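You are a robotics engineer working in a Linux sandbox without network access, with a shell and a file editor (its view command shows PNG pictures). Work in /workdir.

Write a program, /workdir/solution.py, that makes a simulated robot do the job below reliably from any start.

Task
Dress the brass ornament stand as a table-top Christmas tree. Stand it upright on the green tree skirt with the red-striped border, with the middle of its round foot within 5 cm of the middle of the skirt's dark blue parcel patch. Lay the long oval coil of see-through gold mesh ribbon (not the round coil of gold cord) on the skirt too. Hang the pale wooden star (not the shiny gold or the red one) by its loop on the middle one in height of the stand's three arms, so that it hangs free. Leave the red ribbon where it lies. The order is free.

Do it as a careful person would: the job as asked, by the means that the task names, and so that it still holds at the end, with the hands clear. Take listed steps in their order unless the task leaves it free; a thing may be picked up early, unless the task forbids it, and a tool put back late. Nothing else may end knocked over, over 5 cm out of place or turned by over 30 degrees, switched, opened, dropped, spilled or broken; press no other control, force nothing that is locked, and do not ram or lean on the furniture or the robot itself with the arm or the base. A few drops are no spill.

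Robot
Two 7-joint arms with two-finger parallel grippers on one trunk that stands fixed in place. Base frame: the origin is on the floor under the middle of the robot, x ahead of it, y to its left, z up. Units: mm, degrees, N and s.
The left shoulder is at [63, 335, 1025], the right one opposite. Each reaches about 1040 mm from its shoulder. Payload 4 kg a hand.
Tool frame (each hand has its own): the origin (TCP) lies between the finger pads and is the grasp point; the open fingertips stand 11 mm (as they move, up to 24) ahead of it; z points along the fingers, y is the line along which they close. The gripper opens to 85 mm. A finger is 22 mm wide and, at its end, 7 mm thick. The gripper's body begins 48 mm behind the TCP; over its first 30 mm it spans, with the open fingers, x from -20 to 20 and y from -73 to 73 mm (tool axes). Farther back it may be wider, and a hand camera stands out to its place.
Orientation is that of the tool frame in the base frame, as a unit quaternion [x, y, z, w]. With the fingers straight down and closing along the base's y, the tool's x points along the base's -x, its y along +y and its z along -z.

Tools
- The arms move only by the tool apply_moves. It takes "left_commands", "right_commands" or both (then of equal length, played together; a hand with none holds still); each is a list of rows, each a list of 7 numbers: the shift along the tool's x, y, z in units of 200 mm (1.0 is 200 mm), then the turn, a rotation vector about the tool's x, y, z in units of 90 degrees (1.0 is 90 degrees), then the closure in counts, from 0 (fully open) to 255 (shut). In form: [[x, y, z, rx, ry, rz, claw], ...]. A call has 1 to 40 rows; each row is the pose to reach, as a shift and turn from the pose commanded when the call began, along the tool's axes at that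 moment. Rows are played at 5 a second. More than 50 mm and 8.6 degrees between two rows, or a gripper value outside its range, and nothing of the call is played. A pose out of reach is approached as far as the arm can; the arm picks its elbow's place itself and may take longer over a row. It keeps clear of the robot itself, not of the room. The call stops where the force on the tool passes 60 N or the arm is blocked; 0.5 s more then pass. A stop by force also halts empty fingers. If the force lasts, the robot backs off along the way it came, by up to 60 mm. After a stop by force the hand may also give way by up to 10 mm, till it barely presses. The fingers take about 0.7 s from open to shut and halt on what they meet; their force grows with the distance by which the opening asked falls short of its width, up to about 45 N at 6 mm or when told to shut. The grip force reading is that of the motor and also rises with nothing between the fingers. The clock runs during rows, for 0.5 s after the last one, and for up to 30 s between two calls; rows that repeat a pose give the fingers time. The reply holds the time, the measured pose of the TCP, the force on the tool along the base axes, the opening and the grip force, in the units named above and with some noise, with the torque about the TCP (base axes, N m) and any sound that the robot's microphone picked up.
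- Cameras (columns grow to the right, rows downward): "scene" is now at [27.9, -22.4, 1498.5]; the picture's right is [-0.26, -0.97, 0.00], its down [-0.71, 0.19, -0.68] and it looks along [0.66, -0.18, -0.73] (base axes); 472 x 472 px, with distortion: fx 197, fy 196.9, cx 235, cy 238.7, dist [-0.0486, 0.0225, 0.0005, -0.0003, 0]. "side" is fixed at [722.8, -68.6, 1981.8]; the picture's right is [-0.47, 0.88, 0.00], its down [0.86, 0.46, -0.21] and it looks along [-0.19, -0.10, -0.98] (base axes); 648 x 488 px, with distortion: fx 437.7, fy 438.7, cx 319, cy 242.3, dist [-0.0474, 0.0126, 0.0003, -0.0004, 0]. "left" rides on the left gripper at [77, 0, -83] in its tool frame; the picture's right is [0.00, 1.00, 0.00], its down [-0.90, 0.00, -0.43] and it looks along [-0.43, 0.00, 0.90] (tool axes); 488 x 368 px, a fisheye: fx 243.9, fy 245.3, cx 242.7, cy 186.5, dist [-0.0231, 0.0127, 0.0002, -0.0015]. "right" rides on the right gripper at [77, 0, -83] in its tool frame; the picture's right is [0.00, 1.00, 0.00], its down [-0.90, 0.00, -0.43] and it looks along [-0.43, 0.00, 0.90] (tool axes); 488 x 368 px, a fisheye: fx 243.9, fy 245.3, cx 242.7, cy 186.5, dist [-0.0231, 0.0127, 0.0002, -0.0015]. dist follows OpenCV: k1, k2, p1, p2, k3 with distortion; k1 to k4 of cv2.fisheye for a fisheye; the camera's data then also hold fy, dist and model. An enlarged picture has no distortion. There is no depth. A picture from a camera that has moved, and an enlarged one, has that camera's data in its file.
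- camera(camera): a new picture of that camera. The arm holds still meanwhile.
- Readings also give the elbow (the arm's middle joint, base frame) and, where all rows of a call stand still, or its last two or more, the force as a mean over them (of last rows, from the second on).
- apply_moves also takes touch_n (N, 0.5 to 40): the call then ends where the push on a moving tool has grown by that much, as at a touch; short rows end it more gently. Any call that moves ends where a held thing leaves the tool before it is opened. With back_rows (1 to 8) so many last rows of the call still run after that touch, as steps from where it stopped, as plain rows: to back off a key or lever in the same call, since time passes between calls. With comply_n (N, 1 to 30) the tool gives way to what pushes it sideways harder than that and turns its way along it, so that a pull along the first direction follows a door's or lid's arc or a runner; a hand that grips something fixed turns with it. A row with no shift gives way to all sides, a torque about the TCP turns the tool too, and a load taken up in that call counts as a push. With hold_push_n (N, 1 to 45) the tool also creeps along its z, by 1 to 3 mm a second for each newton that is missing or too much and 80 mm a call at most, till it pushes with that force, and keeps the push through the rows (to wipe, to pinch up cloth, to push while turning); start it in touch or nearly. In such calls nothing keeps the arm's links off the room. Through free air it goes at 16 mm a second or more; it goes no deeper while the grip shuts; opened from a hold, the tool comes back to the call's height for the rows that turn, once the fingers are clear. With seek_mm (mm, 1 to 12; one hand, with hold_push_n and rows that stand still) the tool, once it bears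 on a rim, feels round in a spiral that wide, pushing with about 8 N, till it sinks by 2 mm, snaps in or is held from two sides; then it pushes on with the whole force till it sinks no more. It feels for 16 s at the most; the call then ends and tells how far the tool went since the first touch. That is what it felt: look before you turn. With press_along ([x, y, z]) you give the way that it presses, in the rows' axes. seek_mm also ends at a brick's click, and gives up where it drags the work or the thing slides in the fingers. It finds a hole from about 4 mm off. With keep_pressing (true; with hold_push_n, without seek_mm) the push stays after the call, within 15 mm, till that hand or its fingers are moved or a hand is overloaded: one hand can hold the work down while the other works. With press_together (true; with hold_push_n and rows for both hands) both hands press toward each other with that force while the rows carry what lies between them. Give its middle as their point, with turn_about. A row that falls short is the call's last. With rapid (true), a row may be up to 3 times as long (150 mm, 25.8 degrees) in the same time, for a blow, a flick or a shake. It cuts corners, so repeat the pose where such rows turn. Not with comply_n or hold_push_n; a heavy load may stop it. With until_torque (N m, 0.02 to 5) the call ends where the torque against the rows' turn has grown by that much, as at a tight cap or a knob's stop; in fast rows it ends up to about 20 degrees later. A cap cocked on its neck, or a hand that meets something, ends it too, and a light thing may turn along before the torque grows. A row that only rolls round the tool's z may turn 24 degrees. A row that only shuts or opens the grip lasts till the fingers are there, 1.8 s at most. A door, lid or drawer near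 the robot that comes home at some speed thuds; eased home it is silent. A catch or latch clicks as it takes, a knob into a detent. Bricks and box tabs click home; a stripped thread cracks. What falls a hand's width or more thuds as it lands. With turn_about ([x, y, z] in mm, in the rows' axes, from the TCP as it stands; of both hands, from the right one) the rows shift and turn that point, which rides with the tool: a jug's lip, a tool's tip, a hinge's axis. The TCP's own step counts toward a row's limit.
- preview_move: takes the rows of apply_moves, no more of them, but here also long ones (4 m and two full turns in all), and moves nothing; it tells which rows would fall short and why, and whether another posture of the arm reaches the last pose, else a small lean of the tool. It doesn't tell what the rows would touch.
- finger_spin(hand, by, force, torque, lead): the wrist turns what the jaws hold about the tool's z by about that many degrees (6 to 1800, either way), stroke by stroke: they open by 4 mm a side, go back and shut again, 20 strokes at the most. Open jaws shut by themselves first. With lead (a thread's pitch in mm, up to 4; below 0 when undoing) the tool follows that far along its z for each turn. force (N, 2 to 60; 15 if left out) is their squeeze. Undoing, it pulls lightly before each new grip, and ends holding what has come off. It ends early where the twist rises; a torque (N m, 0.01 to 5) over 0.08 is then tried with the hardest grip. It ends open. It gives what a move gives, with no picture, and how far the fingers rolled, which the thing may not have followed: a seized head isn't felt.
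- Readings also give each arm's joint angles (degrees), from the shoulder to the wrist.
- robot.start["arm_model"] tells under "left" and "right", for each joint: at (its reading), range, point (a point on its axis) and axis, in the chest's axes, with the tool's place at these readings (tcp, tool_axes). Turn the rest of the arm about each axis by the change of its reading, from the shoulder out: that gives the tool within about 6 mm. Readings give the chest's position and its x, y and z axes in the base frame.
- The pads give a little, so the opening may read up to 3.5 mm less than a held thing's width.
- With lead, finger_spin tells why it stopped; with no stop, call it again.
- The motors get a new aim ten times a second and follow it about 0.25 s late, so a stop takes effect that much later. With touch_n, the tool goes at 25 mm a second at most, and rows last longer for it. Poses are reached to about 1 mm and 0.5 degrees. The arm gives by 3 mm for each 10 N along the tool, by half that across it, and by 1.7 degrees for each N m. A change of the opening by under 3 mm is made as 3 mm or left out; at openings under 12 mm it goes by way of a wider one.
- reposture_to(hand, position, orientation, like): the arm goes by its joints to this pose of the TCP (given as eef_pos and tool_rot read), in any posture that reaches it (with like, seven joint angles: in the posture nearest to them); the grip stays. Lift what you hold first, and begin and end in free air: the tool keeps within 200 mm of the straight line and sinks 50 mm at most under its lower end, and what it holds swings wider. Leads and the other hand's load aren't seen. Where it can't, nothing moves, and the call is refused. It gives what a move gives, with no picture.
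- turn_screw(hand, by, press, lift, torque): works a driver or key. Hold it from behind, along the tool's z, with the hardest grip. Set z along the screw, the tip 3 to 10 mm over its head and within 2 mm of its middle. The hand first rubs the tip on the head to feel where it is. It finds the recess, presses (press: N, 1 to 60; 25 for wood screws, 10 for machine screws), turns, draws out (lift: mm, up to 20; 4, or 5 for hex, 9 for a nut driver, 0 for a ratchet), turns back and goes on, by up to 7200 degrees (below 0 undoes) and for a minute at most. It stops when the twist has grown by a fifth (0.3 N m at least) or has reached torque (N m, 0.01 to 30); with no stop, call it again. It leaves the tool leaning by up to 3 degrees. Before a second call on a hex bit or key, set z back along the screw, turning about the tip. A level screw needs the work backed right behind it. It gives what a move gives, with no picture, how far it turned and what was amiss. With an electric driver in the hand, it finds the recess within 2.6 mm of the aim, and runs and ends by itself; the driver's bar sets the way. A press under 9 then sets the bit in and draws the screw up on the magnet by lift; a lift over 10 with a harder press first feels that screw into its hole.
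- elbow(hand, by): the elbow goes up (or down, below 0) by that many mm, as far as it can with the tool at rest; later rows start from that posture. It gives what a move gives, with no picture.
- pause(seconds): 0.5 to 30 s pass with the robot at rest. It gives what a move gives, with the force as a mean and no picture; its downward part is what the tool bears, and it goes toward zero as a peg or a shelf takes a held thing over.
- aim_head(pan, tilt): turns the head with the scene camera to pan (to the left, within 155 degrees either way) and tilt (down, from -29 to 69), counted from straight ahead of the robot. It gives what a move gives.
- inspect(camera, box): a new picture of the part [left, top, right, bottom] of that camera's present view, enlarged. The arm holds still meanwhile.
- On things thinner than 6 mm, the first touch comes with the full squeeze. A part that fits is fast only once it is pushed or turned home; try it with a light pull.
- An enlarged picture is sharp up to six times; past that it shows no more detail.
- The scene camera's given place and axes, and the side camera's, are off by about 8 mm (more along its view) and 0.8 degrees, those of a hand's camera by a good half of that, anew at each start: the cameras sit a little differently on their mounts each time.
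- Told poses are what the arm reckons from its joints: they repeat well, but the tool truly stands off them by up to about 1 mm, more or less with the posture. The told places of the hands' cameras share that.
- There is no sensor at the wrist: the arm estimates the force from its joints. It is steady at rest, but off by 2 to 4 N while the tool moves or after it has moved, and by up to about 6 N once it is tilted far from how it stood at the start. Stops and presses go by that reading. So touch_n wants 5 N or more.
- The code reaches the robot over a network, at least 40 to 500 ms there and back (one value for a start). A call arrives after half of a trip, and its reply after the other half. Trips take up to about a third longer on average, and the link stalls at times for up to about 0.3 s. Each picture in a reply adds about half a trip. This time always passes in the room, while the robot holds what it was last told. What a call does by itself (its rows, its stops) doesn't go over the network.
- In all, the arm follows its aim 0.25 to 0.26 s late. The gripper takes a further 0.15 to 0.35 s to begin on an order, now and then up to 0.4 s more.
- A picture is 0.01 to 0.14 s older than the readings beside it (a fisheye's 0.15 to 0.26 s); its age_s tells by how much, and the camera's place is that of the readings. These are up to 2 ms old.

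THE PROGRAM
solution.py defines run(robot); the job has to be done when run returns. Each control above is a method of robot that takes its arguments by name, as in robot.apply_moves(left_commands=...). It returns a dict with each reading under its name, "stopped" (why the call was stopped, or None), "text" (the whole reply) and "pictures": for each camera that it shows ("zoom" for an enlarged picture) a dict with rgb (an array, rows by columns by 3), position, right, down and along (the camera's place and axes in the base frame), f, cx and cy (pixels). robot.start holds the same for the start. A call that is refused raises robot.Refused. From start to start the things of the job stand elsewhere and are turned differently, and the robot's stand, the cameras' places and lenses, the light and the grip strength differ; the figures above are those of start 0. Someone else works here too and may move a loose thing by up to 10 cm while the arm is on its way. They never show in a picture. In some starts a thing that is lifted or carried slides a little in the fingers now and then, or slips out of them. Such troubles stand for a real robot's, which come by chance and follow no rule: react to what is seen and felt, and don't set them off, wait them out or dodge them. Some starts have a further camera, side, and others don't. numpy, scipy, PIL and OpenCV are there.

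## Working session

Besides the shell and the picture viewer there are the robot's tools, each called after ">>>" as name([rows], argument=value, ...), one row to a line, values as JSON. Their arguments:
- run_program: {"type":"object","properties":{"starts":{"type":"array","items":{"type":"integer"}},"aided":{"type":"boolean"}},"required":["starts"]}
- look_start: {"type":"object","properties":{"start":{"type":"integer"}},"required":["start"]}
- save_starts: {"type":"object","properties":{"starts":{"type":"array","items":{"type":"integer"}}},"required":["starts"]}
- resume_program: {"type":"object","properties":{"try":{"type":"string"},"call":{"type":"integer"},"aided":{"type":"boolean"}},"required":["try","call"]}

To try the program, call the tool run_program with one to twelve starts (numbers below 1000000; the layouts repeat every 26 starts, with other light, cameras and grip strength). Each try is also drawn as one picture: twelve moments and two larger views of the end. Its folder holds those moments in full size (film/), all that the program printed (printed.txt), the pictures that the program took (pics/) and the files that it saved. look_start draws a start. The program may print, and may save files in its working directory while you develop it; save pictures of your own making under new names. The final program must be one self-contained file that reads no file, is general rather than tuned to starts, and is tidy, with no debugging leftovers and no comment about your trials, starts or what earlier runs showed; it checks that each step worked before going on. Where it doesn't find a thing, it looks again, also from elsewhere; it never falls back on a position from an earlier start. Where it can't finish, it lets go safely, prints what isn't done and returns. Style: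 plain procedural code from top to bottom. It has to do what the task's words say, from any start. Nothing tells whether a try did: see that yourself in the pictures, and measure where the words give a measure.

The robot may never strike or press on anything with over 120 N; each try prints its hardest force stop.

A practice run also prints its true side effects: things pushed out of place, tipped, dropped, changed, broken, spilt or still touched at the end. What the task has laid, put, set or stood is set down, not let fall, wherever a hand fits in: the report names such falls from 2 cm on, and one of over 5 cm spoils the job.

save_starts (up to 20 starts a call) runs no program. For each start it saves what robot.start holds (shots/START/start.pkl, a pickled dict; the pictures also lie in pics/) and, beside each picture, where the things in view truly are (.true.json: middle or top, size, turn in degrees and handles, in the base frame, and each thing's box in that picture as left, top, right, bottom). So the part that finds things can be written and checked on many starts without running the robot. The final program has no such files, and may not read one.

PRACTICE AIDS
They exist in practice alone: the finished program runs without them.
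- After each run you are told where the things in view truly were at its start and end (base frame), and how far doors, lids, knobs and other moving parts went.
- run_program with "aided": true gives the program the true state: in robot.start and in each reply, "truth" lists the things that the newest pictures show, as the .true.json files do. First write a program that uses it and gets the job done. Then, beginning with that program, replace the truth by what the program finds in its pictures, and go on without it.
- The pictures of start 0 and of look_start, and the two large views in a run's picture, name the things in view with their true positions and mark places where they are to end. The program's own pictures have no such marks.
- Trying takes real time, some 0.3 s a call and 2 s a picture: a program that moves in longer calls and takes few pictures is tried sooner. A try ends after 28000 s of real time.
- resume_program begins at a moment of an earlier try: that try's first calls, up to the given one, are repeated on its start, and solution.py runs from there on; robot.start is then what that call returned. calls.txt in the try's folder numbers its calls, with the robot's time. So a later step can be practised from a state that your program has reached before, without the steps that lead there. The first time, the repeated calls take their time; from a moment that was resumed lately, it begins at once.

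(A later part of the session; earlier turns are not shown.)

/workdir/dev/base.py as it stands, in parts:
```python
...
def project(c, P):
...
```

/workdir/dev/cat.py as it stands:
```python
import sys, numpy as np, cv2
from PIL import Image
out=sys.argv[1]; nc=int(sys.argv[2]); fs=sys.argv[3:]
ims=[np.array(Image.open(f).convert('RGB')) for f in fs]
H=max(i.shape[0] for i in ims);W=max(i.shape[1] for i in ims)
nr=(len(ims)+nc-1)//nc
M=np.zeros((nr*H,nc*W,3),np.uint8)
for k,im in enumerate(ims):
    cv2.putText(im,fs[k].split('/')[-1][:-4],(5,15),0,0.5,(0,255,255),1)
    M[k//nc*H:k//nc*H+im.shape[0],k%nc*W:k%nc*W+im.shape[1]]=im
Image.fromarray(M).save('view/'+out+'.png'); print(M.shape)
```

View /workdir/view/a.png

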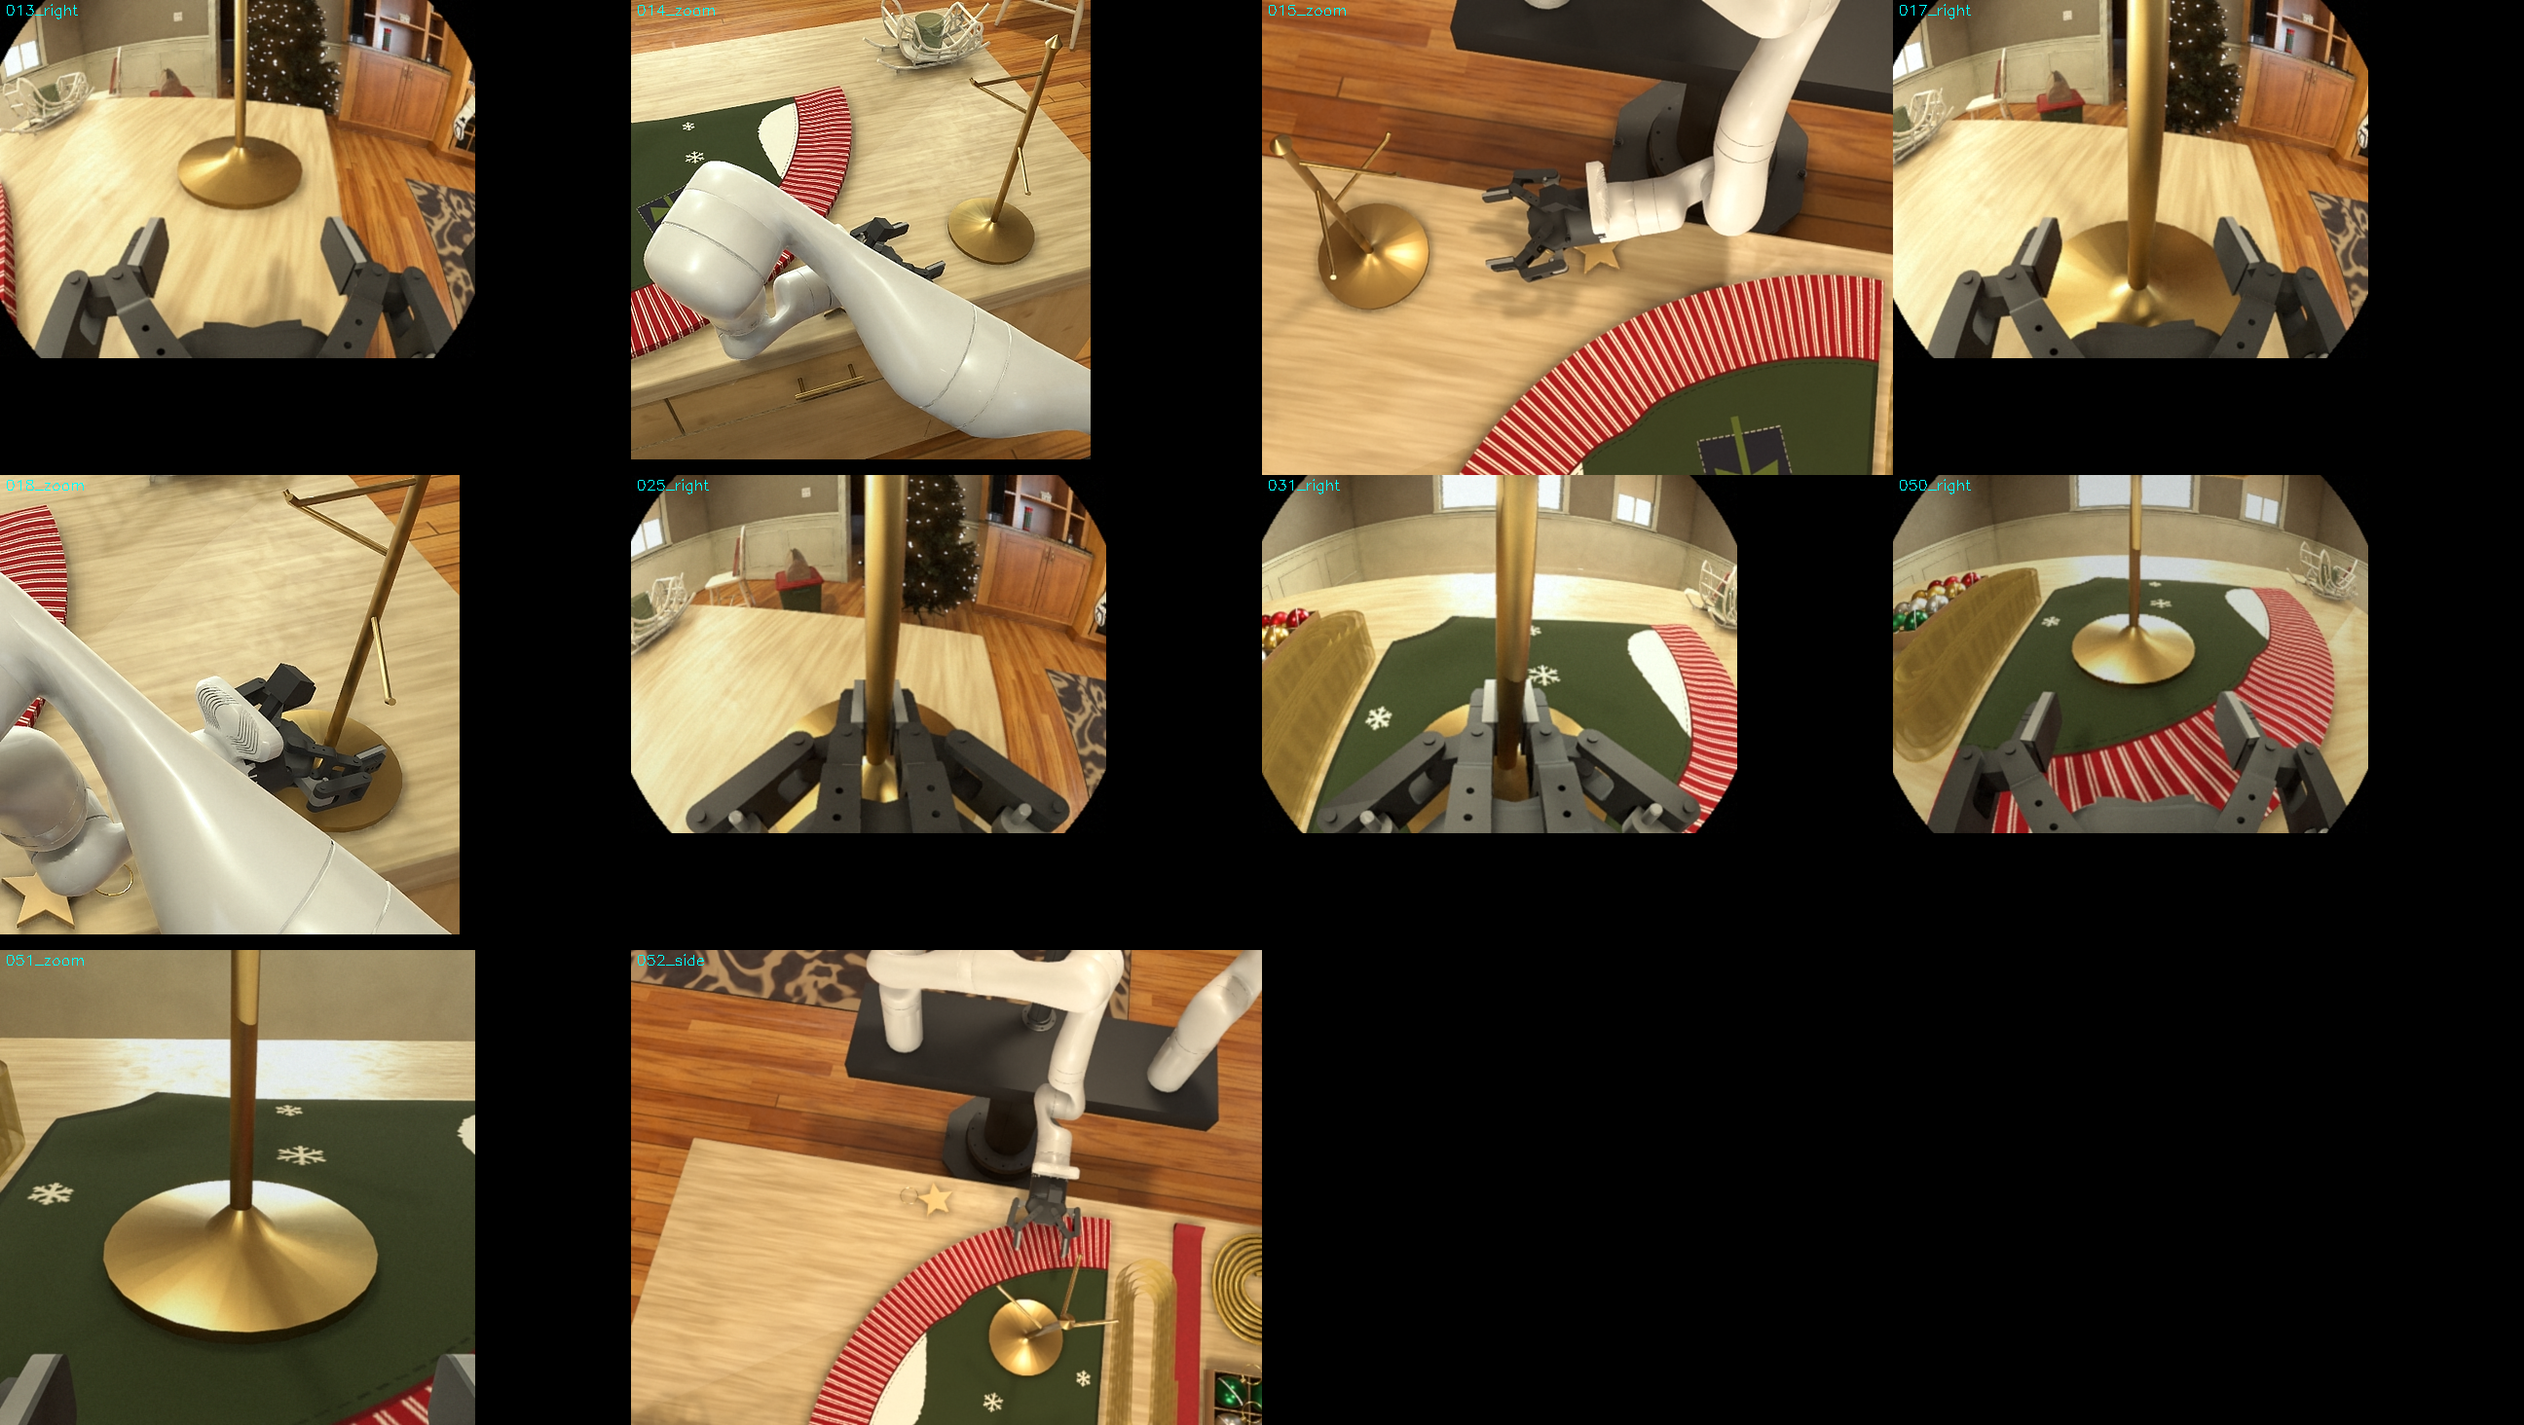

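```bash
mkdir -p /workdir/sol; cd /workdir; cat > sol/p1_move.py <<'E'
"""Dress the brass ornament stand as a table-top Christmas tree.

The right hand carries the stand to the skirt's parcel patch and turns it so that its middle arm
faces that hand, then threads the wooden star's loop over this arm. The left hand lays the mesh
ribbon on the skirt. Things are found by fitting their outlines to the pictures.
Units are mm and degrees, in the robot's base frame unless a comment says otherwise.
"""
import cv2
import numpy as np
from scipy.spatial.transform import Rotation

UP = np.array([0.0, 0.0, 1.0])
OPEN, SHUT = 0, 255

# The stand, from the middle of its foot's underside.
FOOT_RADIUS, FOOT_RIM, POLE_RADIUS, STAND_HEIGHT = 75.0, 8.0, 7.0, 385.0
STAND_ARMS = ((130.0, 199.0), (0.0, 259.0), (65.0, 329.0))   # bearing from the middle arm, height
ARM_RADIUS, ARM_LENGTH, ARM_TIP = 3.0, 100.0, (108.0, 10.0)  # the upturned tip: reach, rise
# The star, from its middle, with x toward the loop.
STAR_POINT, STAR_NOTCH, STAR_THICK, LOOP_AT, LOOP_RADIUS = 42.0, 18.0, 8.0, 61.0, 18.3
# The ribbon's coil, with x along its length.
COIL_STRAIGHT, COIL_OUTER, COIL_INNER, COIL_HEIGHT = 131.0, 59.0, 28.0, 63.0
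# The folded skirt: a quarter circle about its apex.
SKIRT_RADIUS, SKIRT_FELT, SKIRT_WAIST, SKIRT_THICK = 560.0, 450.0, 80.0, 10.0

# Balls (x, y, z, radius in the tool frame) that cover a hand with its camera.
HAND_BALLS = np.array([[0, 0, -250, 52], [0, 0, -200, 48], [0, 0, -150, 46], [0, 0, -110, 44], [50, 28, -165, 30],
                       [50, -28, -165, 30], [80, 0, -97, 27], [0, 48, -62, 28], [0, -48, -62, 28],
                       [0, 48, -25, 20], [0, -48, -25, 20], [0, 46, 3, 12], [0, -46, 3, 12]], float)

now = {}     # the latest readings, each hand's grip order and the arms' geometry
world = {}   # what has been seen: the table's height and the places of the things


# ---------------------------------------------------------------- geometry and kinematics

def heading(bearing):
    a = np.radians(bearing)
    return np.stack([np.cos(a), np.sin(a), np.zeros_like(a)], -1)


def bearing_of(v):
    return np.degrees(np.arctan2(v[..., 1], v[..., 0]))


def wrap(angle):
    return (angle + 180.0) % 360.0 - 180.0


def unit(v):
    return v / (np.linalg.norm(v, axis=-1, keepdims=True) + 1e-12)


def aim(bearing, dip):
    """Tool axes with the fingers along a bearing, dipped below level, and the camera on top."""
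    ahead, dip = heading(bearing), np.radians(dip)[..., None]
    z = ahead * np.cos(dip) - UP * np.sin(dip)
    x = ahead * np.sin(dip) + UP * np.cos(dip)
    return np.stack([x, np.cross(z, x), z], -1)


def segment_distance(points, a, b):
    t = np.clip(((points - a) * (b - a)).sum(-1) / (((b - a) ** 2).sum(-1) + 1e-9), 0, 1)
    return np.linalg.norm(points - a - t[..., None] * (b - a), axis=-1)


def learn_arms(start):
    axes, origin = np.array(start["chest axes"], float).T, np.array(start["chest position"], float)
    for hand, m in start["arm_model"].items():
        u, _, vt = np.linalg.svd(axes @ np.array(m["tool_axes"]).T)
        now[hand + " arm"] = dict(at=np.array(m["at"]), range=np.array(m["range"]), rot=u @ vt,
                                  axis=unit(np.array(m["axis"]) @ axes.T), tcp=axes @ m["tcp"] + origin,
                                  point=np.array(m["point"]) @ axes.T + origin)


def shoulder(hand):
    return now[hand + " arm"]["point"][1]


def forward(hand, q):
    """Tool places, tool axes, joint places and joint axes for rows of joint angles."""
    arm, q = now[hand + " arm"], np.atleast_2d(q)
    rot, shift, points, axes = np.tile(np.eye(3), (len(q), 1, 1)), np.zeros((len(q), 3)), [], []
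    for i in range(7):
        points.append(rot @ arm["point"][i] + shift)
        axes.append(rot @ arm["axis"][i])
        k, a = np.cross(np.eye(3), arm["axis"][i]), np.radians(q[:, i] - arm["at"][i])[:, None, None]
        rot = rot @ (np.eye(3) + np.sin(a) * k + (1 - np.cos(a)) * (k @ k))
        shift = points[-1] - rot @ arm["point"][i]
    return rot @ arm["tcp"] + shift, rot @ arm["rot"], np.stack(points, 1), np.stack(axes, 1)


def inverse(hand, q, place, rot, steps):
    """Least joint motion from q toward tool poses, as the arm itself moves; tells which got there."""
    q = np.array(np.atleast_2d(q), float)
    for step in range(steps + 1):
        tcp, tool, points, axes = forward(hand, q)
        turn = Rotation.from_matrix(rot @ tool.transpose(0, 2, 1)).as_rotvec()
        error = np.concatenate([(place - tcp) / 1000, turn], 1)
        if step == steps:
            return q, np.linalg.norm(error, axis=1) < 3e-3
        jac = np.concatenate([np.cross(axes, tcp[:, None] - points) / 1000, axes], 2)
        dq = np.degrees(jac @ np.linalg.solve(jac.transpose(0, 2, 1) @ jac + 1e-5 * np.eye(6), error[..., None]))[..., 0]
        q += dq * np.minimum(1, 20 / (np.abs(dq).max(1, keepdims=True) + 1e-9))


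def slack(hand, q):
    """Degrees left to the nearest joint limit, to a stretched elbow or to a straight wrist."""
    low, high = now[hand + " arm"]["range"].T
    room = np.minimum(q - low, high - q).min(-1)
    return np.minimum(np.minimum(room, q[..., 3] - 15), np.abs(q[..., 5]))


def arm_balls(hand, q):
    tcp, tool, points, _ = forward(hand, q)
    links = [points[:, a] + t * (points[:, b] - points[:, a]) for a, b in ((1, 3), (3, 5)) for t in (0.25, 0.5, 0.75, 1)]
    hand_balls = tcp[:, None] + HAND_BALLS[:, :3] @ tool.transpose(0, 2, 1)
    return np.concatenate([np.stack(links, 1), hand_balls], 1), np.r_[[62.0] * len(links), HAND_BALLS[:, 3]]


def clearance(hand, q, stand_margin=None, links_only=False):
    """Least gap between an arm and the table top, the coil, the robot and (given a margin) the stand."""
    centres, radii = arm_balls(hand, q)
    if links_only:
        centres, radii = centres[:, :12], radii[:12]
    gap = centres[..., 2] - world["table"] - SKIRT_THICK
    gap = np.minimum(gap, np.hypot(centres[..., 0], centres[..., 1]) - 110)
    plate = np.abs(centres - (shoulder("left") + shoulder("right")) / 2 + [60, 0, 160]) - [130, 440, 30]
    gap = np.minimum(gap, np.linalg.norm(np.maximum(plate, 0), axis=-1))
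    other = "left" if hand == "right" else "right"
    others, other_radii = arm_balls(other, joints(other))
    gap = np.minimum(gap, (np.linalg.norm(centres[:, :, None] - others[0], axis=-1) - other_radii).min(-1) - 20)
    if world.get("coil") is not None:
        middle, half = world["coil"][:3] + 15 * UP, COIL_STRAIGHT * heading(world["coil"][3])
        gap = np.minimum(gap, segment_distance(centres, middle - half, middle + half) - COIL_OUTER)
    if stand_margin is not None and world.get("stand") is not None:
        for a, b, radius in stand_rods(world["stand"][None]):
            gap = np.minimum(gap, segment_distance(centres, a[0], b[0]) - radius - stand_margin)
    return (gap - radii).min(-1)


def stand_rods(poses):
    """The pole, the arms and their tips as (end, end, radius), for rows of x, y, z, middle arm's bearing."""
    foot = poses[:, :3]
    rods = [(foot + 40 * UP, foot + (STAND_HEIGHT - 10) * UP, POLE_RADIUS)]
    for bearing, height in STAND_ARMS:
        root, out = foot + height * UP, heading(poses[:, 3] + bearing)
        rods.append((root + POLE_RADIUS * out, root + ARM_LENGTH * out, ARM_RADIUS))
        rods.append((root + ARM_LENGTH * out, root + ARM_TIP[0] * out + ARM_TIP[1] * UP, ARM_RADIUS))
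    return rods


def postures(hand, places, rots, each=24):
    """Elbow-up postures that reach tool poses, with the number of the pose that each one reaches."""
    places, rots = np.reshape(places, (-1, 3)), np.reshape(rots, (-1, 3, 3))
    index = np.repeat(np.arange(len(places)), each)
    wrist = places - 310 * rots[:, :, 2] - shoulder(hand)
    q = np.random.default_rng(0).uniform(-1, 1, (len(index), 7)) * [30, 20, 50, 20, 140, 90, 120] + [0, 45, 0, 90, 0, 0, 0]
    q[:, 0] += (bearing_of(wrist) * np.sign(now[hand + " arm"]["axis"][0, 2]))[index] + 0.6 * q[:, 2]
    q, reached = inverse(hand, q, places[index], rots[index], 25)
    q = wrap(q)
    good = reached & (slack(hand, q) > 4) & (np.abs(q[:, 2]) < 85) & (q[:, 1] > -35) & (np.abs(q[:, 0]) < 140)
    return q[good], index[good]


def rehearse(hand, q, waypoints, stand_margin=None):
    """Follow straight tool paths (place, bearing, dip per row) from postures q; gives the ease of each.

    The ease is the least of the joints' slack and of the links' clearance on the way.
    """
    ease = np.full(len(q), 90.0)
    for (p0, b0, d0), (p1, b1, d1) in zip(waypoints, waypoints[1:]):
        count = int(max(1, np.max(np.linalg.norm(p1 - p0, axis=-1)) / 45, np.max(np.abs(b1 - b0)) / 9))
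        for t in np.arange(1, count + 1) / count:
            q, reached = inverse(hand, q, p0 + t * (p1 - p0), aim(b0 + t * (b1 - b0), d0 + t * (d1 - d0)), 2)
            gap = clearance(hand, q, stand_margin, links_only=True)
            ease = np.minimum(ease, np.where(reached, np.minimum(slack(hand, q), gap + 15), -90))
    return ease


# ---------------------------------------------------------------- moving

def keep(reply):
    now.update(reply)
    return reply


def joints(hand):
    return np.array(now[hand + "_joint angles"], float)


def tool_pose(hand):
    return np.array(now[hand + "_eef_pos"], float), Rotation.from_quat(now[hand + "_tool_rot"]).as_matrix()


def move(robot, hand, place, rot=None, speed=150.0, touch=None):
    """Move the tool in a straight line, easing in and out; tells whether it arrived unstopped."""
    rot = tool_pose(hand)[1] if rot is None else rot
    for _ in range(6):
        here, axes = tool_pose(hand)
        shift, turn = axes.T @ (place - here), Rotation.from_matrix(axes.T @ rot).as_rotvec(degrees=True)
        count = int(np.ceil(max(7.5 * np.linalg.norm(shift) / speed, np.linalg.norm(turn) / 4.5, 2)))
        t = np.arange(1, count + 1)[:40] / count
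        t = t * t * (3 - 2 * t)
        rows = [[*(k * shift / 200).tolist(), *(k * turn / 90).tolist(), now[hand + " grip"]] for k in t]
        guard = {"touch_n": touch} if touch else {}
        if keep(robot.apply_moves(**{hand + "_commands": rows}, **guard))["stopped"]:
            return False
        missed = np.linalg.norm(tool_pose(hand)[0] - place)
        if count <= 40 and missed < 3:
            return True
        if missed > np.linalg.norm(shift) - 1:
            break
    return False


def set_grip(robot, hand, closure):
    """Open or shut the fingers; gives the opening that they come to."""
    now[hand + " grip"] = closure
    keep(robot.apply_moves(**{hand + "_commands": [[0, 0, 0, 0, 0, 0, closure]] * 3}))
    return now[hand + "_opening"]


def load(robot, hand):
    """The downward force that the resting tool bears."""
    return -keep(robot.pause(seconds=0.6))[hand + "_contact_force"][2]


def route_gaps(hand, starts, ends, carrying):
    """The least clearance along joint-space lines. A carried thing is to stay low and over the table."""
    t = np.linspace(0, 1, 17)[1:, None, None]
    q = (starts + t * (ends - starts)).reshape(-1, 7)
    gap = clearance(hand, q, stand_margin=0)
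    if carrying:
        tcp, tool, _, _ = forward(hand, q)
        loop = tcp + 70 * tool[:, :, 0]
        gap = np.minimum(gap, np.minimum(tcp[:, 0] - world["table edge"] + 20, world["table"] + 330 - tcp[:, 2]))
        gap = np.minimum(gap, loop[:, 2] - world["table"] - 30)
        for a, b, radius in stand_rods(world["stand"][None]):
            gap = np.minimum(gap, segment_distance(loop, a[0], b[0]) - radius - 25)
    return gap.reshape(16, -1).min(0)


def travel(robot, hand, goal, carrying=False):
    """Take the arm to a posture through free air, by way of another posture where that is safer."""
    start, rng = joints(hand), np.random.default_rng(1)
    low, high = now[hand + " arm"]["range"].T
    blend = start + rng.uniform(0, 1, (400, 1)) * (goal - start)
    spread = rng.uniform(0.1, 1, (400, 1)) * rng.normal(size=(400, 7)) * [30, 25, 30, 25, 40, 40, 30]
    vias = np.vstack([(start + goal) / 2, np.clip(blend + spread - [0, 8, 0, 0, 0, 0, 0], low + 10, high - 10)])
    gaps = np.minimum(route_gaps(hand, start, vias, carrying), route_gaps(hand, vias, goal, carrying))
    length = np.linalg.norm(vias - start, axis=1) + np.linalg.norm(goal - vias, axis=1)
    best = np.argmax(np.minimum(gaps, 40) + 0.25 * np.minimum(gaps, 130) - 0.12 * length)
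    if gaps[best] < min(5, clearance(hand, start, 0)[0] - 3):
        return False
    pending = [goal] if best == 0 else [goal, vias[best]]
    while pending:
        start, q = joints(hand), pending[-1]
        reach = np.abs(q - start).max()
        if reach < 60:
            tcp, tool, _, _ = forward(hand, q)
            try:
                reply = robot.reposture_to(hand=hand, position=tcp[0].tolist(), like=q.tolist(),
                                           orientation=Rotation.from_matrix(tool[0]).as_quat().tolist())
                if keep(reply)["stopped"]:
                    return False
                pending.pop()
                continue
            except robot.Refused:
                if reach < 12:
                    return False
        pending.append((start + q) / 2)
    return True


def go_to(robot, hand, place, rot):
    """Take the empty hand to a pose in whichever posture is near and comfortable."""
    q, _ = postures(hand, place, rot, each=80)
    if not len(q):
        return False
    merit = (np.minimum(slack(hand, q), 30) + np.minimum(clearance(hand, q, 0), 60)
             - 0.2 * np.abs(q[:, 2]) - 0.1 * np.abs(q - joints(hand)).sum(1))
    return travel(robot, hand, q[np.argmax(merit)])
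E
cat > dev/hooks.py <<'E'


# ======================= development hooks =======================
import pickle as _pickle, time as _time
np.set_printoptions(precision=1, suppress=True, linewidth=200)
_LOG = []
_TRUE = {}
class _Spy:
    def __init__(self, robot):
        self._r = robot; self.Refused = robot.Refused; self.start = robot.start; self.n = 0
        self._truth(robot.start)
    def _truth(self, r):
        for t in r.get('truth', []) or []:
            old = _TRUE.get(t['name'])
            if old and 'centre' in t and t['name'] in ('brass ornament stand', 'wooden star ornament', 'gold wired mesh ribbon', 'tree skirt') and np.linalg.norm(np.array(old['centre']) - t['centre']) > 3:
                print('      ## TRUE', t['name'], old['centre'], '->', t['centre'], t.get('yaw'), t.get('tilt'))
            _TRUE[t['name']] = t
    def __getattr__(self, name):
        f = getattr(self._r, name)
        def call(**kw):
            try:
                r = f(**kw)
            except self._r.Refused as e:
                print('   REFUSED', name, e); raise
            self.n += 1
            self._truth(r)
            hand = kw.get('hand') or ('left' if 'left_commands' in kw else 'right' if 'right_commands' in kw else None)
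            if hand and name != 'preview_move':
                extra = [l for l in r['text'].split('\n') if l.split(':')[0] not in r and 'allow a turn' not in l]
                print('   #%d t%.0f %s %s p%s q%s F%s o%.1f/%.0f %s %s' % (self.n, r['t'], name[:6], hand[0], np.round(r[hand + '_eef_pos']).astype(int).tolist(), np.round(r[hand + '_joint angles']).astype(int).tolist(), r[hand + '_contact_force'], r[hand + '_opening'], r[hand + '_grip_force'], r['stopped'] or '', ' | '.join(extra)[:200]))
            if r.get('pictures'):
                pic = dict(list(r['pictures'].values())[0])
                pic['rgb'] = cv2.imencode('.png', pic['rgb'])[1]
                _LOG.append(dict(n=self.n, tag=now.get('tag'), kw=kw, pic=pic, truth={k: v for k, v in _TRUE.items()}, seen=[t['name'] for t in r.get('truth', []) or []],
                                 now={k: v for k, v in now.items() if k.startswith(('left_', 'right_'))}, world={k: (np.copy(v) if v is not None else None) for k, v in world.items()}))
            return r
        return call
_run = run
def run(robot):
    t0 = _time.process_time()
    try:
        _run(_Spy(robot))
    finally:
        _pickle.dump(_LOG, open('log.pkl', 'wb'))
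        print('cpu %.0f s' % (_time.process_time() - t0))
E
cat > dev/ex3.py <<'E'

def look(robot, cam, tag, box=None):
    now['tag'] = tag
    r = robot.inspect(camera=cam, box=box) if box else robot.camera(camera=cam)
    return list(r['pictures'].values())[0]
def tr_stand():
    st = _TRUE['brass ornament stand']
    return np.array([*(np.array(st['centre']) + 17.5 * heading(st['yaw']))[:2], st['foot_top_z'][0], st['yaw'] + 115])
def run(robot):
    keep(robot.start); learn_arms(robot.start)
    now['left grip'] = now['right grip'] = OPEN
    world['table'] = 760.
    world['stand'] = tr_stand()
    star = np.array(_TRUE['wooden star ornament']['centre']) + [0, 15, -4]
    world['table edge'] = star[0] - 65
    coil = np.array(_TRUE['gold wired mesh ribbon']['centre']) * [1, 1, 0] + [-5, 0, 760]
    for h in ('left', 'right'):
        move(robot, h, tool_pose(h)[0] * [1, 1, 0] + 1240 * UP)
    # ribbon
    R = aim(0., 70.)
    go_to(robot, 'left', coil + [-60, 0, 260], R)
    look(robot, 'left', 'coil')
    g = coil + [0, 44, 40]
    move(robot, 'left', g + [0, 0, 80], R)
    look(robot, 'left', 'coil')
    move(robot, 'left', g, R, speed=50, touch=8)
    look(robot, 'left', 'coil')
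    print('load', load(robot, 'left'))
    set_grip(robot, 'left', SHUT)
    look(robot, 'left', 'coil')
    move(robot, 'left', g + [0, 0, 35], R, speed=50)
    print('load', load(robot, 'left'), _TRUE['gold wired mesh ribbon'])
    look(robot, 'left', 'coil'); print(_TRUE['gold wired mesh ribbon'])
    R2 = aim(-45., 70.)
    move(robot, 'left', coil + [-65, -400, 75] + 44 * heading(45.), R2, speed=100)
    look(robot, 'left', 'coil'); print(_TRUE['gold wired mesh ribbon'])
    move(robot, 'left', tool_pose('left')[0] - 45 * UP, R2, speed=20, touch=6)
    look(robot, 'left', 'coil'); print(_TRUE['gold wired mesh ribbon'])
    set_grip(robot, 'left', 90)
    move(robot, 'left', tool_pose('left')[0] + 200 * UP, R2, speed=100)
    look(robot, 'left', 'coil'); print(_TRUE['gold wired mesh ribbon'])
    set_grip(robot, 'left', OPEN)
    go_to(robot, 'left', np.array([330, 600, 1150.]), aim(30., 80.))
    # star
    R = aim(-90., 90.)
    g = star + [0, 12.6, 0]
    go_to(robot, 'right', g + 130 * UP, R)
    look(robot, 'right', 'star')
    set_grip(robot, 'right', 55)
    move(robot, 'right', g + 35 * UP, R)
    look(robot, 'right', 'star')
    move(robot, 'right', g + 5 * UP, R, speed=15, touch=6)
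    move(robot, 'right', tool_pose('right')[0] + 5 * UP, R)
    set_grip(robot, 'right', SHUT)
    look(robot, 'right', 'star')
    move(robot, 'right', g + 100 * UP, R)
    look(robot, 'right', 'star'); print(_TRUE['wooden star ornament'])
    s = world['stand']; d = heading(s[3]); R = aim(s[3] + 180, 15.)
    loop = 73.6 * R[:, 0] + 16 * R[:, 2]
    pre = s[:3] + 264 * UP + 150 * d - loop
    q, _ = postures('right', pre, R, each=80)
    q = q[np.argmax(np.minimum(slack('right', q), 30) - 0.2 * np.abs(q[:, 2]) - 0.05 * np.abs(q - joints('right')).sum(1))]
    print('travel', travel(robot, 'right', q, carrying=True))
    look(robot, 'right', 'hang'); print(_TRUE['wooden star ornament'])
    move(robot, 'right', pre - 85 * d, R, speed=25, touch=6)
    look(robot, 'right', 'hang'); print(_TRUE['wooden star ornament'])
    move(robot, 'right', pre - 85 * d - 18 * UP, R, speed=25, touch=6)
    look(robot, 'right', 'hang'); print(_TRUE['wooden star ornament'])
    set_grip(robot, 'right', OPEN)
    move(robot, 'right', pre + 10 * d - 18 * UP, R, speed=60)
    for k in range(3):
        look(robot, 'right', 'hang'); print(_TRUE['wooden star ornament']); robot.pause(seconds=2)
E
cat sol/p1_move.py dev/ex3.py dev/hooks.py > solution.py; python3 -c "import solution"
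```

```text
(no output)
```

>>> run_program(starts=[20], aided=true)

```text
start 20: the program ran to its end; ended at 102 s after 56 calls; force stops 0; side effects: none; picture: runs/006_start20/film.png
truly, at the start (base frame, mm): brass ornament stand middle [798.0, -410.0, 952.0], turned 59.0 degrees; tree skirt middle [776.0, 65.0, 766.0], its own corners [[629.0, -86.0, 771.0], [630.0, -86.0, 776.0], [629.0, -86.0, 762.0], [629.0, -86.0, 767.0]], 26% lying open; gold wired mesh ribbon middle [758.0, 381.0, 792.0], its own corners [[620.0, 375.0, 760.0], [620.0, 375.0, 823.0], [781.0, 442.0, 823.0], [781.0, 442.0, 760.0]], 14% lying open; wooden star ornament middle [480.0, -103.0, 764.0], turned 180.0 degrees; middle arm of the stand top [737.0, -388.0, 1022.0], turned -96.0 degrees
truly, at the end (base frame, mm): brass ornament stand middle [798.0, -410.0, 952.0], turned 59.0 degrees; tree skirt middle [776.0, 65.0, 766.0], its own corners [[629.0, -86.0, 771.0], [630.0, -86.0, 776.0], [629.0, -86.0, 762.0], [629.0, -86.0, 767.0]], 26% lying open; gold wired mesh ribbon middle [749.0, 101.0, 797.0], its own corners [[662.0, 146.0, 799.0], [616.0, 103.0, 798.0], [780.0, 364.0, 800.0], [793.0, 411.0, 760.0]], 39% lying open; wooden star ornament middle [481.0, -104.0, 764.0], turned -180.0 degrees; middle arm of the stand top [737.0, -388.0, 1022.0], turned -96.0 degrees
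truly, parts that move: middle back drawer slides from 0 (shut) to 320 (open) mm: 0 at the start, 0 to 0 on the way, 0 at the end; right back drawer slides from 0 (shut) to 320 (open) mm: 0 at the start, 0 to 0 on the way, 0 at the end
4 t65 apply_ r p[481, -75, 785] q[31, 43, 0, 96, 0, 40, -120] F[0.1, 1.0, 0.4] o67.3/0 stopped in row 9 (right hand): the force on the tool changed by as much as was asked; the commanded pose now lies on the row's line, as far along as the tool got 
   #35 t66 apply_ r p[481, -75, 790] q[31, 42, 1, 96, -1, 41, -120] F[-0.3, 0.4, 0.0] o67.3/0  
   #36 t68 apply_ r p[481, -74, 792] q[32, 42, 1, 96, -1, 41, -121] F[-1.0, -0.4, 5.3] o0.0/20  
   #38 t69 apply_ r p[480, -76, 831] q[32, 38, 1, 94, -1, 47, -120] F[-0.3, -0.4, -1.1] o0.0/24 stopped in row 3 (right hand): the held thing left the tool; the commanded pose is now the measured one 
{'name': 'wooden star ornament', 'centre': [481.0, -104.0, 764.0], 'size': [80.0, 8.0, 114.0], 'yaw': -180.0, 'tilt': 90, 'foot_top_z': [760.0, 768.0]}
   #40 t72 repost r p[511, -110, 846] q[24, 30, -2, 114, 1, 15, -93] F[0.4, 0.7, -1.0] o0.0/24  
   #41 t75 repost r p[511, -144, 900] q[16, 21, -6, 134, 4, -16, -68] F[0.2, 1.9, 0.2] o0.0/24  
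   #42 t77 repost r p[595, -242, 918] q[7, 30, -2, 137, 1, -45, -34] F[-0.6, 1.6, -0.8] o0.0/25  
   #43 t80 repost r p[624, -376, 958] q[-2, 39, 2, 141, -2, -75, -1] F[1.1, 2.0, 0.4] o0.0/24  
travel True
{'name': 'wooden star ornament', 'centre': [481.0, -104.0, 764.0], 'size': [80.0, 8.0, 114.0], 'yaw': -180.0, 'tilt': 90, 'foot_top_z': [760.0, 768.0]}
   #45 t86 apply_ r p[708, -385, 956] q[-2, 41, 2, 125, -2, -61, -1] F[1.0, 2.2, 1.8] o0.0/24  
{'name': 'wooden star ornament', 'centre': [481.0, -104.0, 764.0], 'size': [80.0, 8.0, 114.0], 'yaw': -180.0, 'tilt': 90, 'foot_top_z': [760.0, 768.0]}
   #47 t88 apply_ r p[709, -385, 939] q[-2, 44, 2, 125, -2, -64, -1] F[0.7, 0.8, 1.1] o0.0/24  
{'name': 'wooden star ornament', 'centre': [481.0, -104.0, 764.0], 'size': [80.0, 8.0, 114.0], 'yaw': -180.0, 'tilt': 90, 'foot_top_z': [760.0, 768.0]}
   #49 t90 apply_ r p[709, -385, 939] q[-2, 44, 2, 125, -1, -64, -1] F[2.0, 2.0, 0.9] o85.3/0  
   #50 t94 apply_ r p[614, -374, 939] q[-2, 43, 2, 143, -3, -80, -2] F[2.2, 0.9, 0.3] o85.3/0  
{'name': 'wooden star ornament', 'centre': [481.0, -104.0, 764.0], 'size': [80.0, 8.0, 114.0], 'yaw': -180.0, 'tilt': 90, 'foot_top_z': [760.0, 768.0]}
{'name': 'wooden star ornament', 'centre': [481.0, -104.0, 764.0], 'size': [80.0, 8.0, 114.0], 'yaw': -180.0, 'tilt': 90, 'foot_top_z': [760.0, 768.0]}
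{'name': 'wooden star ornament', 'centre': [481.0, -104.0, 764.0], 'size': [80.0, 8.0, 114.0], 'yaw': -180.0, 'tilt': 90, 'foot_top_z': [760.0, 768.0]}
cpu 2 s
```

```bash
cd /workdir; cut -c1-330 runs/006_start20/printed.txt | head -42; python3 dev/cat.py a 4 $(ls runs/006_start20/pics/*.png | grep -v /000_ | head -11)
```

```text
   #1 t2 apply_ l p[451, 89, 1240] q[26, 26, -14, 37, 7, 118, 145] F[1.1, -0.9, -2.4] o85.3/0  
   #2 t4 apply_ r p[278, -601, 1240] q[-53, 7, -2, 63, 0, 110, -129] F[-0.2, 2.0, -0.4] o85.3/0  
   #3 t7 repost l p[535, 125, 1184] q[18, 27, -10, 46, 4, 102, 111] F[1.2, -1.9, -1.9] o85.3/0  
   #4 t9 repost l p[609, 188, 1128] q[10, 29, -7, 54, 2, 88, 76] F[1.5, -1.8, -1.9] o85.3/0  
   #5 t12 repost l p[663, 275, 1073] q[2, 31, -3, 62, -1, 73, 42] F[1.9, -2.2, -0.6] o85.3/0  
   #6 t14 repost l p[693, 382, 1020] q[-5, 32, 1, 71, -3, 57, 7] F[1.2, -2.4, -1.6] o85.3/0  
   #8 t17 apply_ l p[753, 426, 879] q[-10, 48, 0, 68, -4, 45, 12] F[2.3, -3.4, -0.9] o85.3/0  
   #10 t21 apply_ l p[753, 424, 801] q[-9, 54, 0, 72, -5, 34, 12] F[0.7, -2.5, -2.9] o85.3/0  
load 3.2
   #13 t25 apply_ l p[753, 424, 801] q[-9, 54, 0, 72, -5, 34, 12] F[0.7, -2.6, -3.4] o2.3/30  
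      ## TRUE gold wired mesh ribbon [758.0, 382.0, 792.0] -> [758.0, 382.0, 807.0] None None
   #15 t27 apply_ l p[753, 425, 835] q[-9, 51, 0, 70, -4, 39, 12] F[2.1, -2.1, -1.5] o2.3/29  
load 1.4 {'name': 'gold wired mesh ribbon', 'centre': [758.0, 382.0, 807.0], 'corners': [[574.0, 320.0, 824.0], [943.0, 344.0, 761.0], [939.0, 426.0, 824.0], [564.0, 416.0, 790.0]], 'top_z': 857.0, 'own_corners': [[622.0, 399.0, 768.0], [617.0, 378.0, 827.0], [781.0, 444.0, 823.0], [781.0, 443.0, 760.0]], 'lies_open': 0.18}
{'name': 'gold wired mesh ribbon', 'centre': [758.0, 382.0, 807.0], 'corners': [[574.0, 320.0, 824.0], [943.0, 344.0, 761.0], [939.0, 426.0, 824.0], [564.0, 416.0, 790.0]], 'top_z': 857.0, 'own_corners': [[622.0, 399.0, 767.0], [617.0, 378.0, 827.0], [781.0, 444.0, 823.0], [781.0, 443.0, 760.0]], 'lies_open': 0.18}
      ## TRUE gold wired mesh ribbon [758.0, 382.0, 807.0] -> [750.0, 97.0, 805.0] None None
   #18 t36 apply_ l p[719, 13, 837] q[17, 56, -12, 59, 3, 46, 21] F[2.3, -2.1, -0.5] o2.3/29  
{'name': 'gold wired mesh ribbon', 'centre': [750.0, 97.0, 805.0], 'corners': [[869.0, -59.0, 818.0], [956.0, 401.0, 808.0], [794.0, 411.0, 760.0], [602.0, 90.0, 806.0]], 'top_z': 869.0, 'own_corners': [[674.0, 158.0, 797.0], [627.0, 118.0, 809.0], [780.0, 363.0, 799.0], [794.0, 411.0, 760.0]], 'lies_open': 0.37}
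      ## TRUE gold wired mesh ribbon [750.0, 97.0, 805.0] -> [748.0, 93.0, 795.0] None None
   #20 t39 apply_ l p[719, 11, 804] q[18, 59, -12, 61, 3, 42, 21] F[0.5, -1.3, 1.5] o2.3/30 stopped in row 14 (left hand): the force on the tool changed by as much as was asked; the commanded pose now lies on the row's line, as far along as the tool got 
{'name': 'gold wired mesh ribbon', 'centre': [748.0, 93.0, 795.0], 'corners': [[868.0, -63.0, 813.0], [956.0, 401.0, 808.0], [793.0, 411.0, 760.0], [591.0, 90.0, 797.0]], 'top_z': 858.0, 'own_corners': [[662.0, 147.0, 798.0], [616.0, 103.0, 799.0], [780.0, 364.0, 799.0], [793.0, 411.0, 760.0]], 'lies_open': 0.38}
      ## TRUE gold wired mesh ribbon [748.0, 93.0, 795.0] -> [748.0, 98.0, 797.0] None None
   #22 t41 apply_ l p[719, 12, 803] q[18, 59, -11, 61, 3, 42, 21] F[1.5, -0.5, -0.5] o55.1/0  
      ## TRUE gold wired mesh ribbon [748.0, 98.0, 797.0] -> [749.0, 101.0, 797.0] None None
   #23 t45 apply_ l p[720, 13, 1004] q[19, 50, -12, 41, 2, 71, 20] F[1.3, -1.6, -1.5] o55.1/0  
{'name': 'gold wired mesh ribbon', 'centre': [749.0, 101.0, 797.0], 'corners': [[867.0, -58.0, 818.0], [956.0, 401.0, 808.0], [793.0, 411.0, 760.0], [587.0, 90.0, 809.0]], 'top_z': 857.0, 'own_corners': [[662.0, 146.0, 799.0], [616.0, 103.0, 798.0], [780.0, 364.0, 800.0], [793.0, 411.0, 760.0]], 'lies_open': 0.39}
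   #25 t47 apply_ l p[720, 13, 1004] q[19, 50, -12, 41, 2, 71, 20] F[1.5, -1.8, -1.5] o85.3/0  
   #26 t50 repost l p[625, 422, 1107] q[-15, 26, -6, 64, -1, 76, 19] F[-0.2, -1.3, -0.1] o85.3/0  
   #27 t52 repost l p[330, 600, 1150] q[-47, 2, 1, 86, -3, 82, 18] F[2.5, -1.2, -0.9] o85.3/0  
   #28 t56 repost r p[510, -410, 1071] q[-11, 20, -1, 77, 0, 83, -125] F[-0.3, 0.5, 0.5] o85.3/0  
   #29 t58 repost r p[480, -75, 890] q[31, 34, 0, 90, 0, 56, -122] F[0.4, 1.3, -0.2] o85.3/0  
   #31 t60 apply_ r p[480, -75, 890] q[31, 34, 0, 90, 0, 56, -121] F[0.4, 1.3, -0.3] o67.3/0  
   #32 t62 apply_ r p[480, -75, 795] q[31, 42, 0, 96, 0, 42, -121] F[-0.7, 1.5, 0.4] o67.3/0  
   #34 t65 apply_ r p[481, -75, 785] q[31, 43, 0, 96, 0, 40, -120] F[0.1, 1.0, 0.4] o67.3/0 stopped in row 9 (right hand): the force on the tool changed by as much as was asked; the commanded pose now lies on the row's line, as far along as the tool got 
   #35 t66 apply_ r p[481, -75, 790] q[31, 42, 1, 96, -1, 41, -120] F[-0.3, 0.4, 0.0] o67.3/0  
   #36 t68 apply_ r p[481, -74, 792] q[32, 42, 1, 96, -1, 41, -121] F[-1.0, -0.4, 5.3] o0.0/20  
   #38 t69 apply_ r p[480, -76, 831] q[32, 38, 1, 94, -1, 47, -120] F[-0.3, -0.4, -1.1] o0.0/24 stopped in row 3 (right hand): the held thing left the tool; the commanded pose is now the measured one 
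{'name': 'wooden star ornament', 'centre': [481.0, -104.0, 764.0], 'size': [80.0, 8.0, 114.0], 'yaw': -180.0, 'tilt': 90, 'foot_top_z': [760.0, 768.0]}
   #40 t72 repost r p[511, -110, 846] q[24, 30, -2, 114, 1, 15, -93] F[0.4, 0.7, -1.0] o0.0/24  
   #41 t75 repost r p[511, -144, 900] q[16, 21, -6, 134, 4, -16, -68] F[0.2, 1.9, 0.2] o0.0/24  
   #42 t77 repost r p[595, -242, 918] q[7, 30, -2, 137, 1, -45, -34] F[-0.6, 1.6, -0.8] o0.0/25  
   #43 t80 repost r p[624, -376, 958] q[-2, 39, 2, 141, -2, -75, -1] F[1.1, 2.0, 0.4] o0.0/24  
travel True
(1104, 1952, 3)
```

View /workdir/view/a.png

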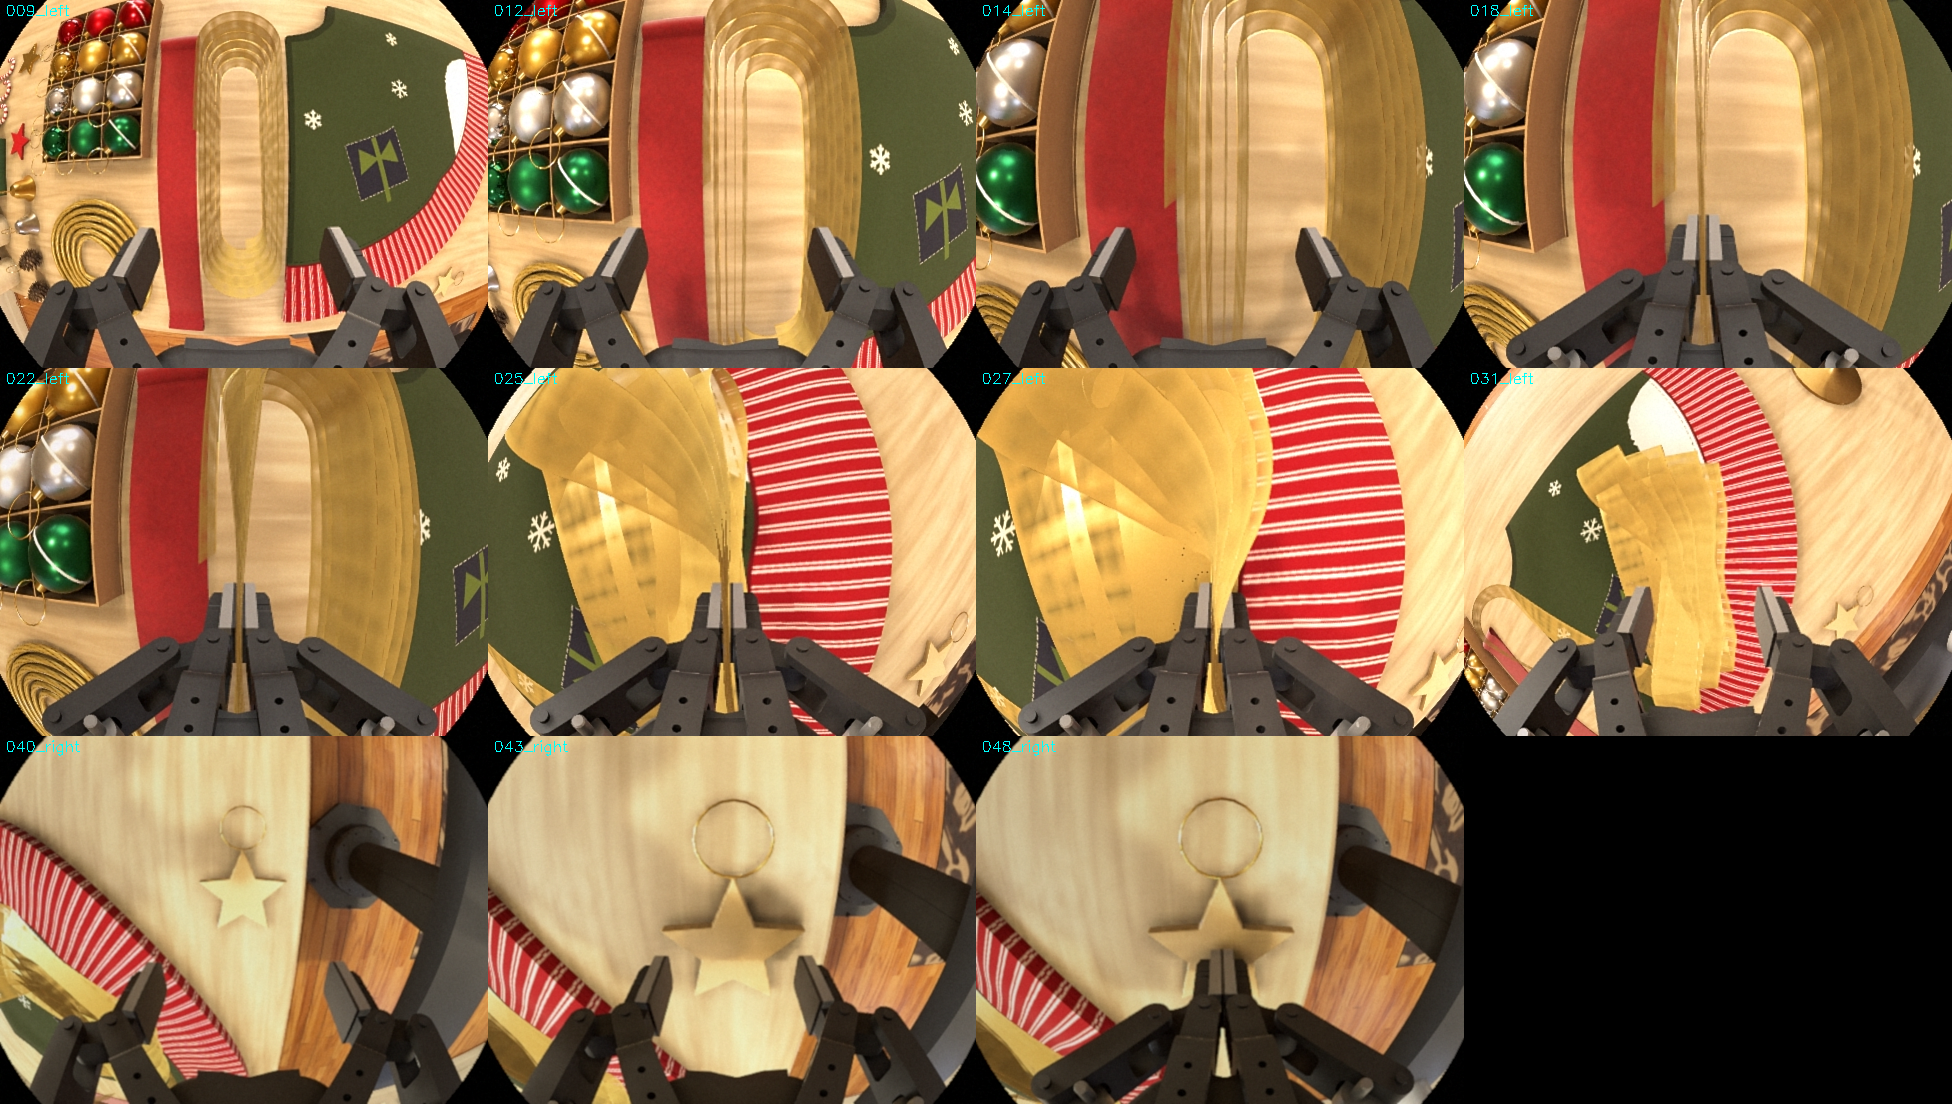

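```bash
cd /workdir/dev; cat >> vis.py <<'E'
def rectify(c,x0,x1,y0,y1,z,res):
    X,Y=np.meshgrid(np.arange(x1,x0,-res),np.arange(y1,y0,-res),indexing='ij')
    uv=project(c,np.stack([X,Y,np.full_like(X,z)],-1)).astype(np.float32)
    return cv2.remap(c['rgb'],uv[...,0],uv[...,1],cv2.INTER_CUBIC)
def grid(im,x1,y1,res,step):
    im=im.copy()
    for x in np.arange(np.floor(x1/step)*step,x1-im.shape[0]*res,-step):
        r=int(round((x1-x)/res)); im[r,::4]=(0,255,255); cv2.putText(im,'%d'%x,(0,r),0,0.35,(0,0,255),1)
    for y in np.arange(np.floor(y1/step)*step,y1-im.shape[1]*res,-step):
        r=int(round((y1-y)/res)); im[::4,r]=(0,255,255); cv2.putText(im,'%d'%y,(r,10),0,0.35,(0,0,255),1)
    return im
E
cat > t3.py <<'E'
from vis import *
d='/workdir/runs/004_start0/pics/'
a=load(d+'003_zoom.png');b=load(d+'002_left.png')
ims=[grid(rectify(c,480,930,290,490,z,0.5),930,490,0.5,50) for c,z in ((a,823.),(b,823.),(a,760.))]
Image.fromarray(np.hstack(ims)).save('../view/a.png')
E
python3 t3.py
```

```text
(no output)
```

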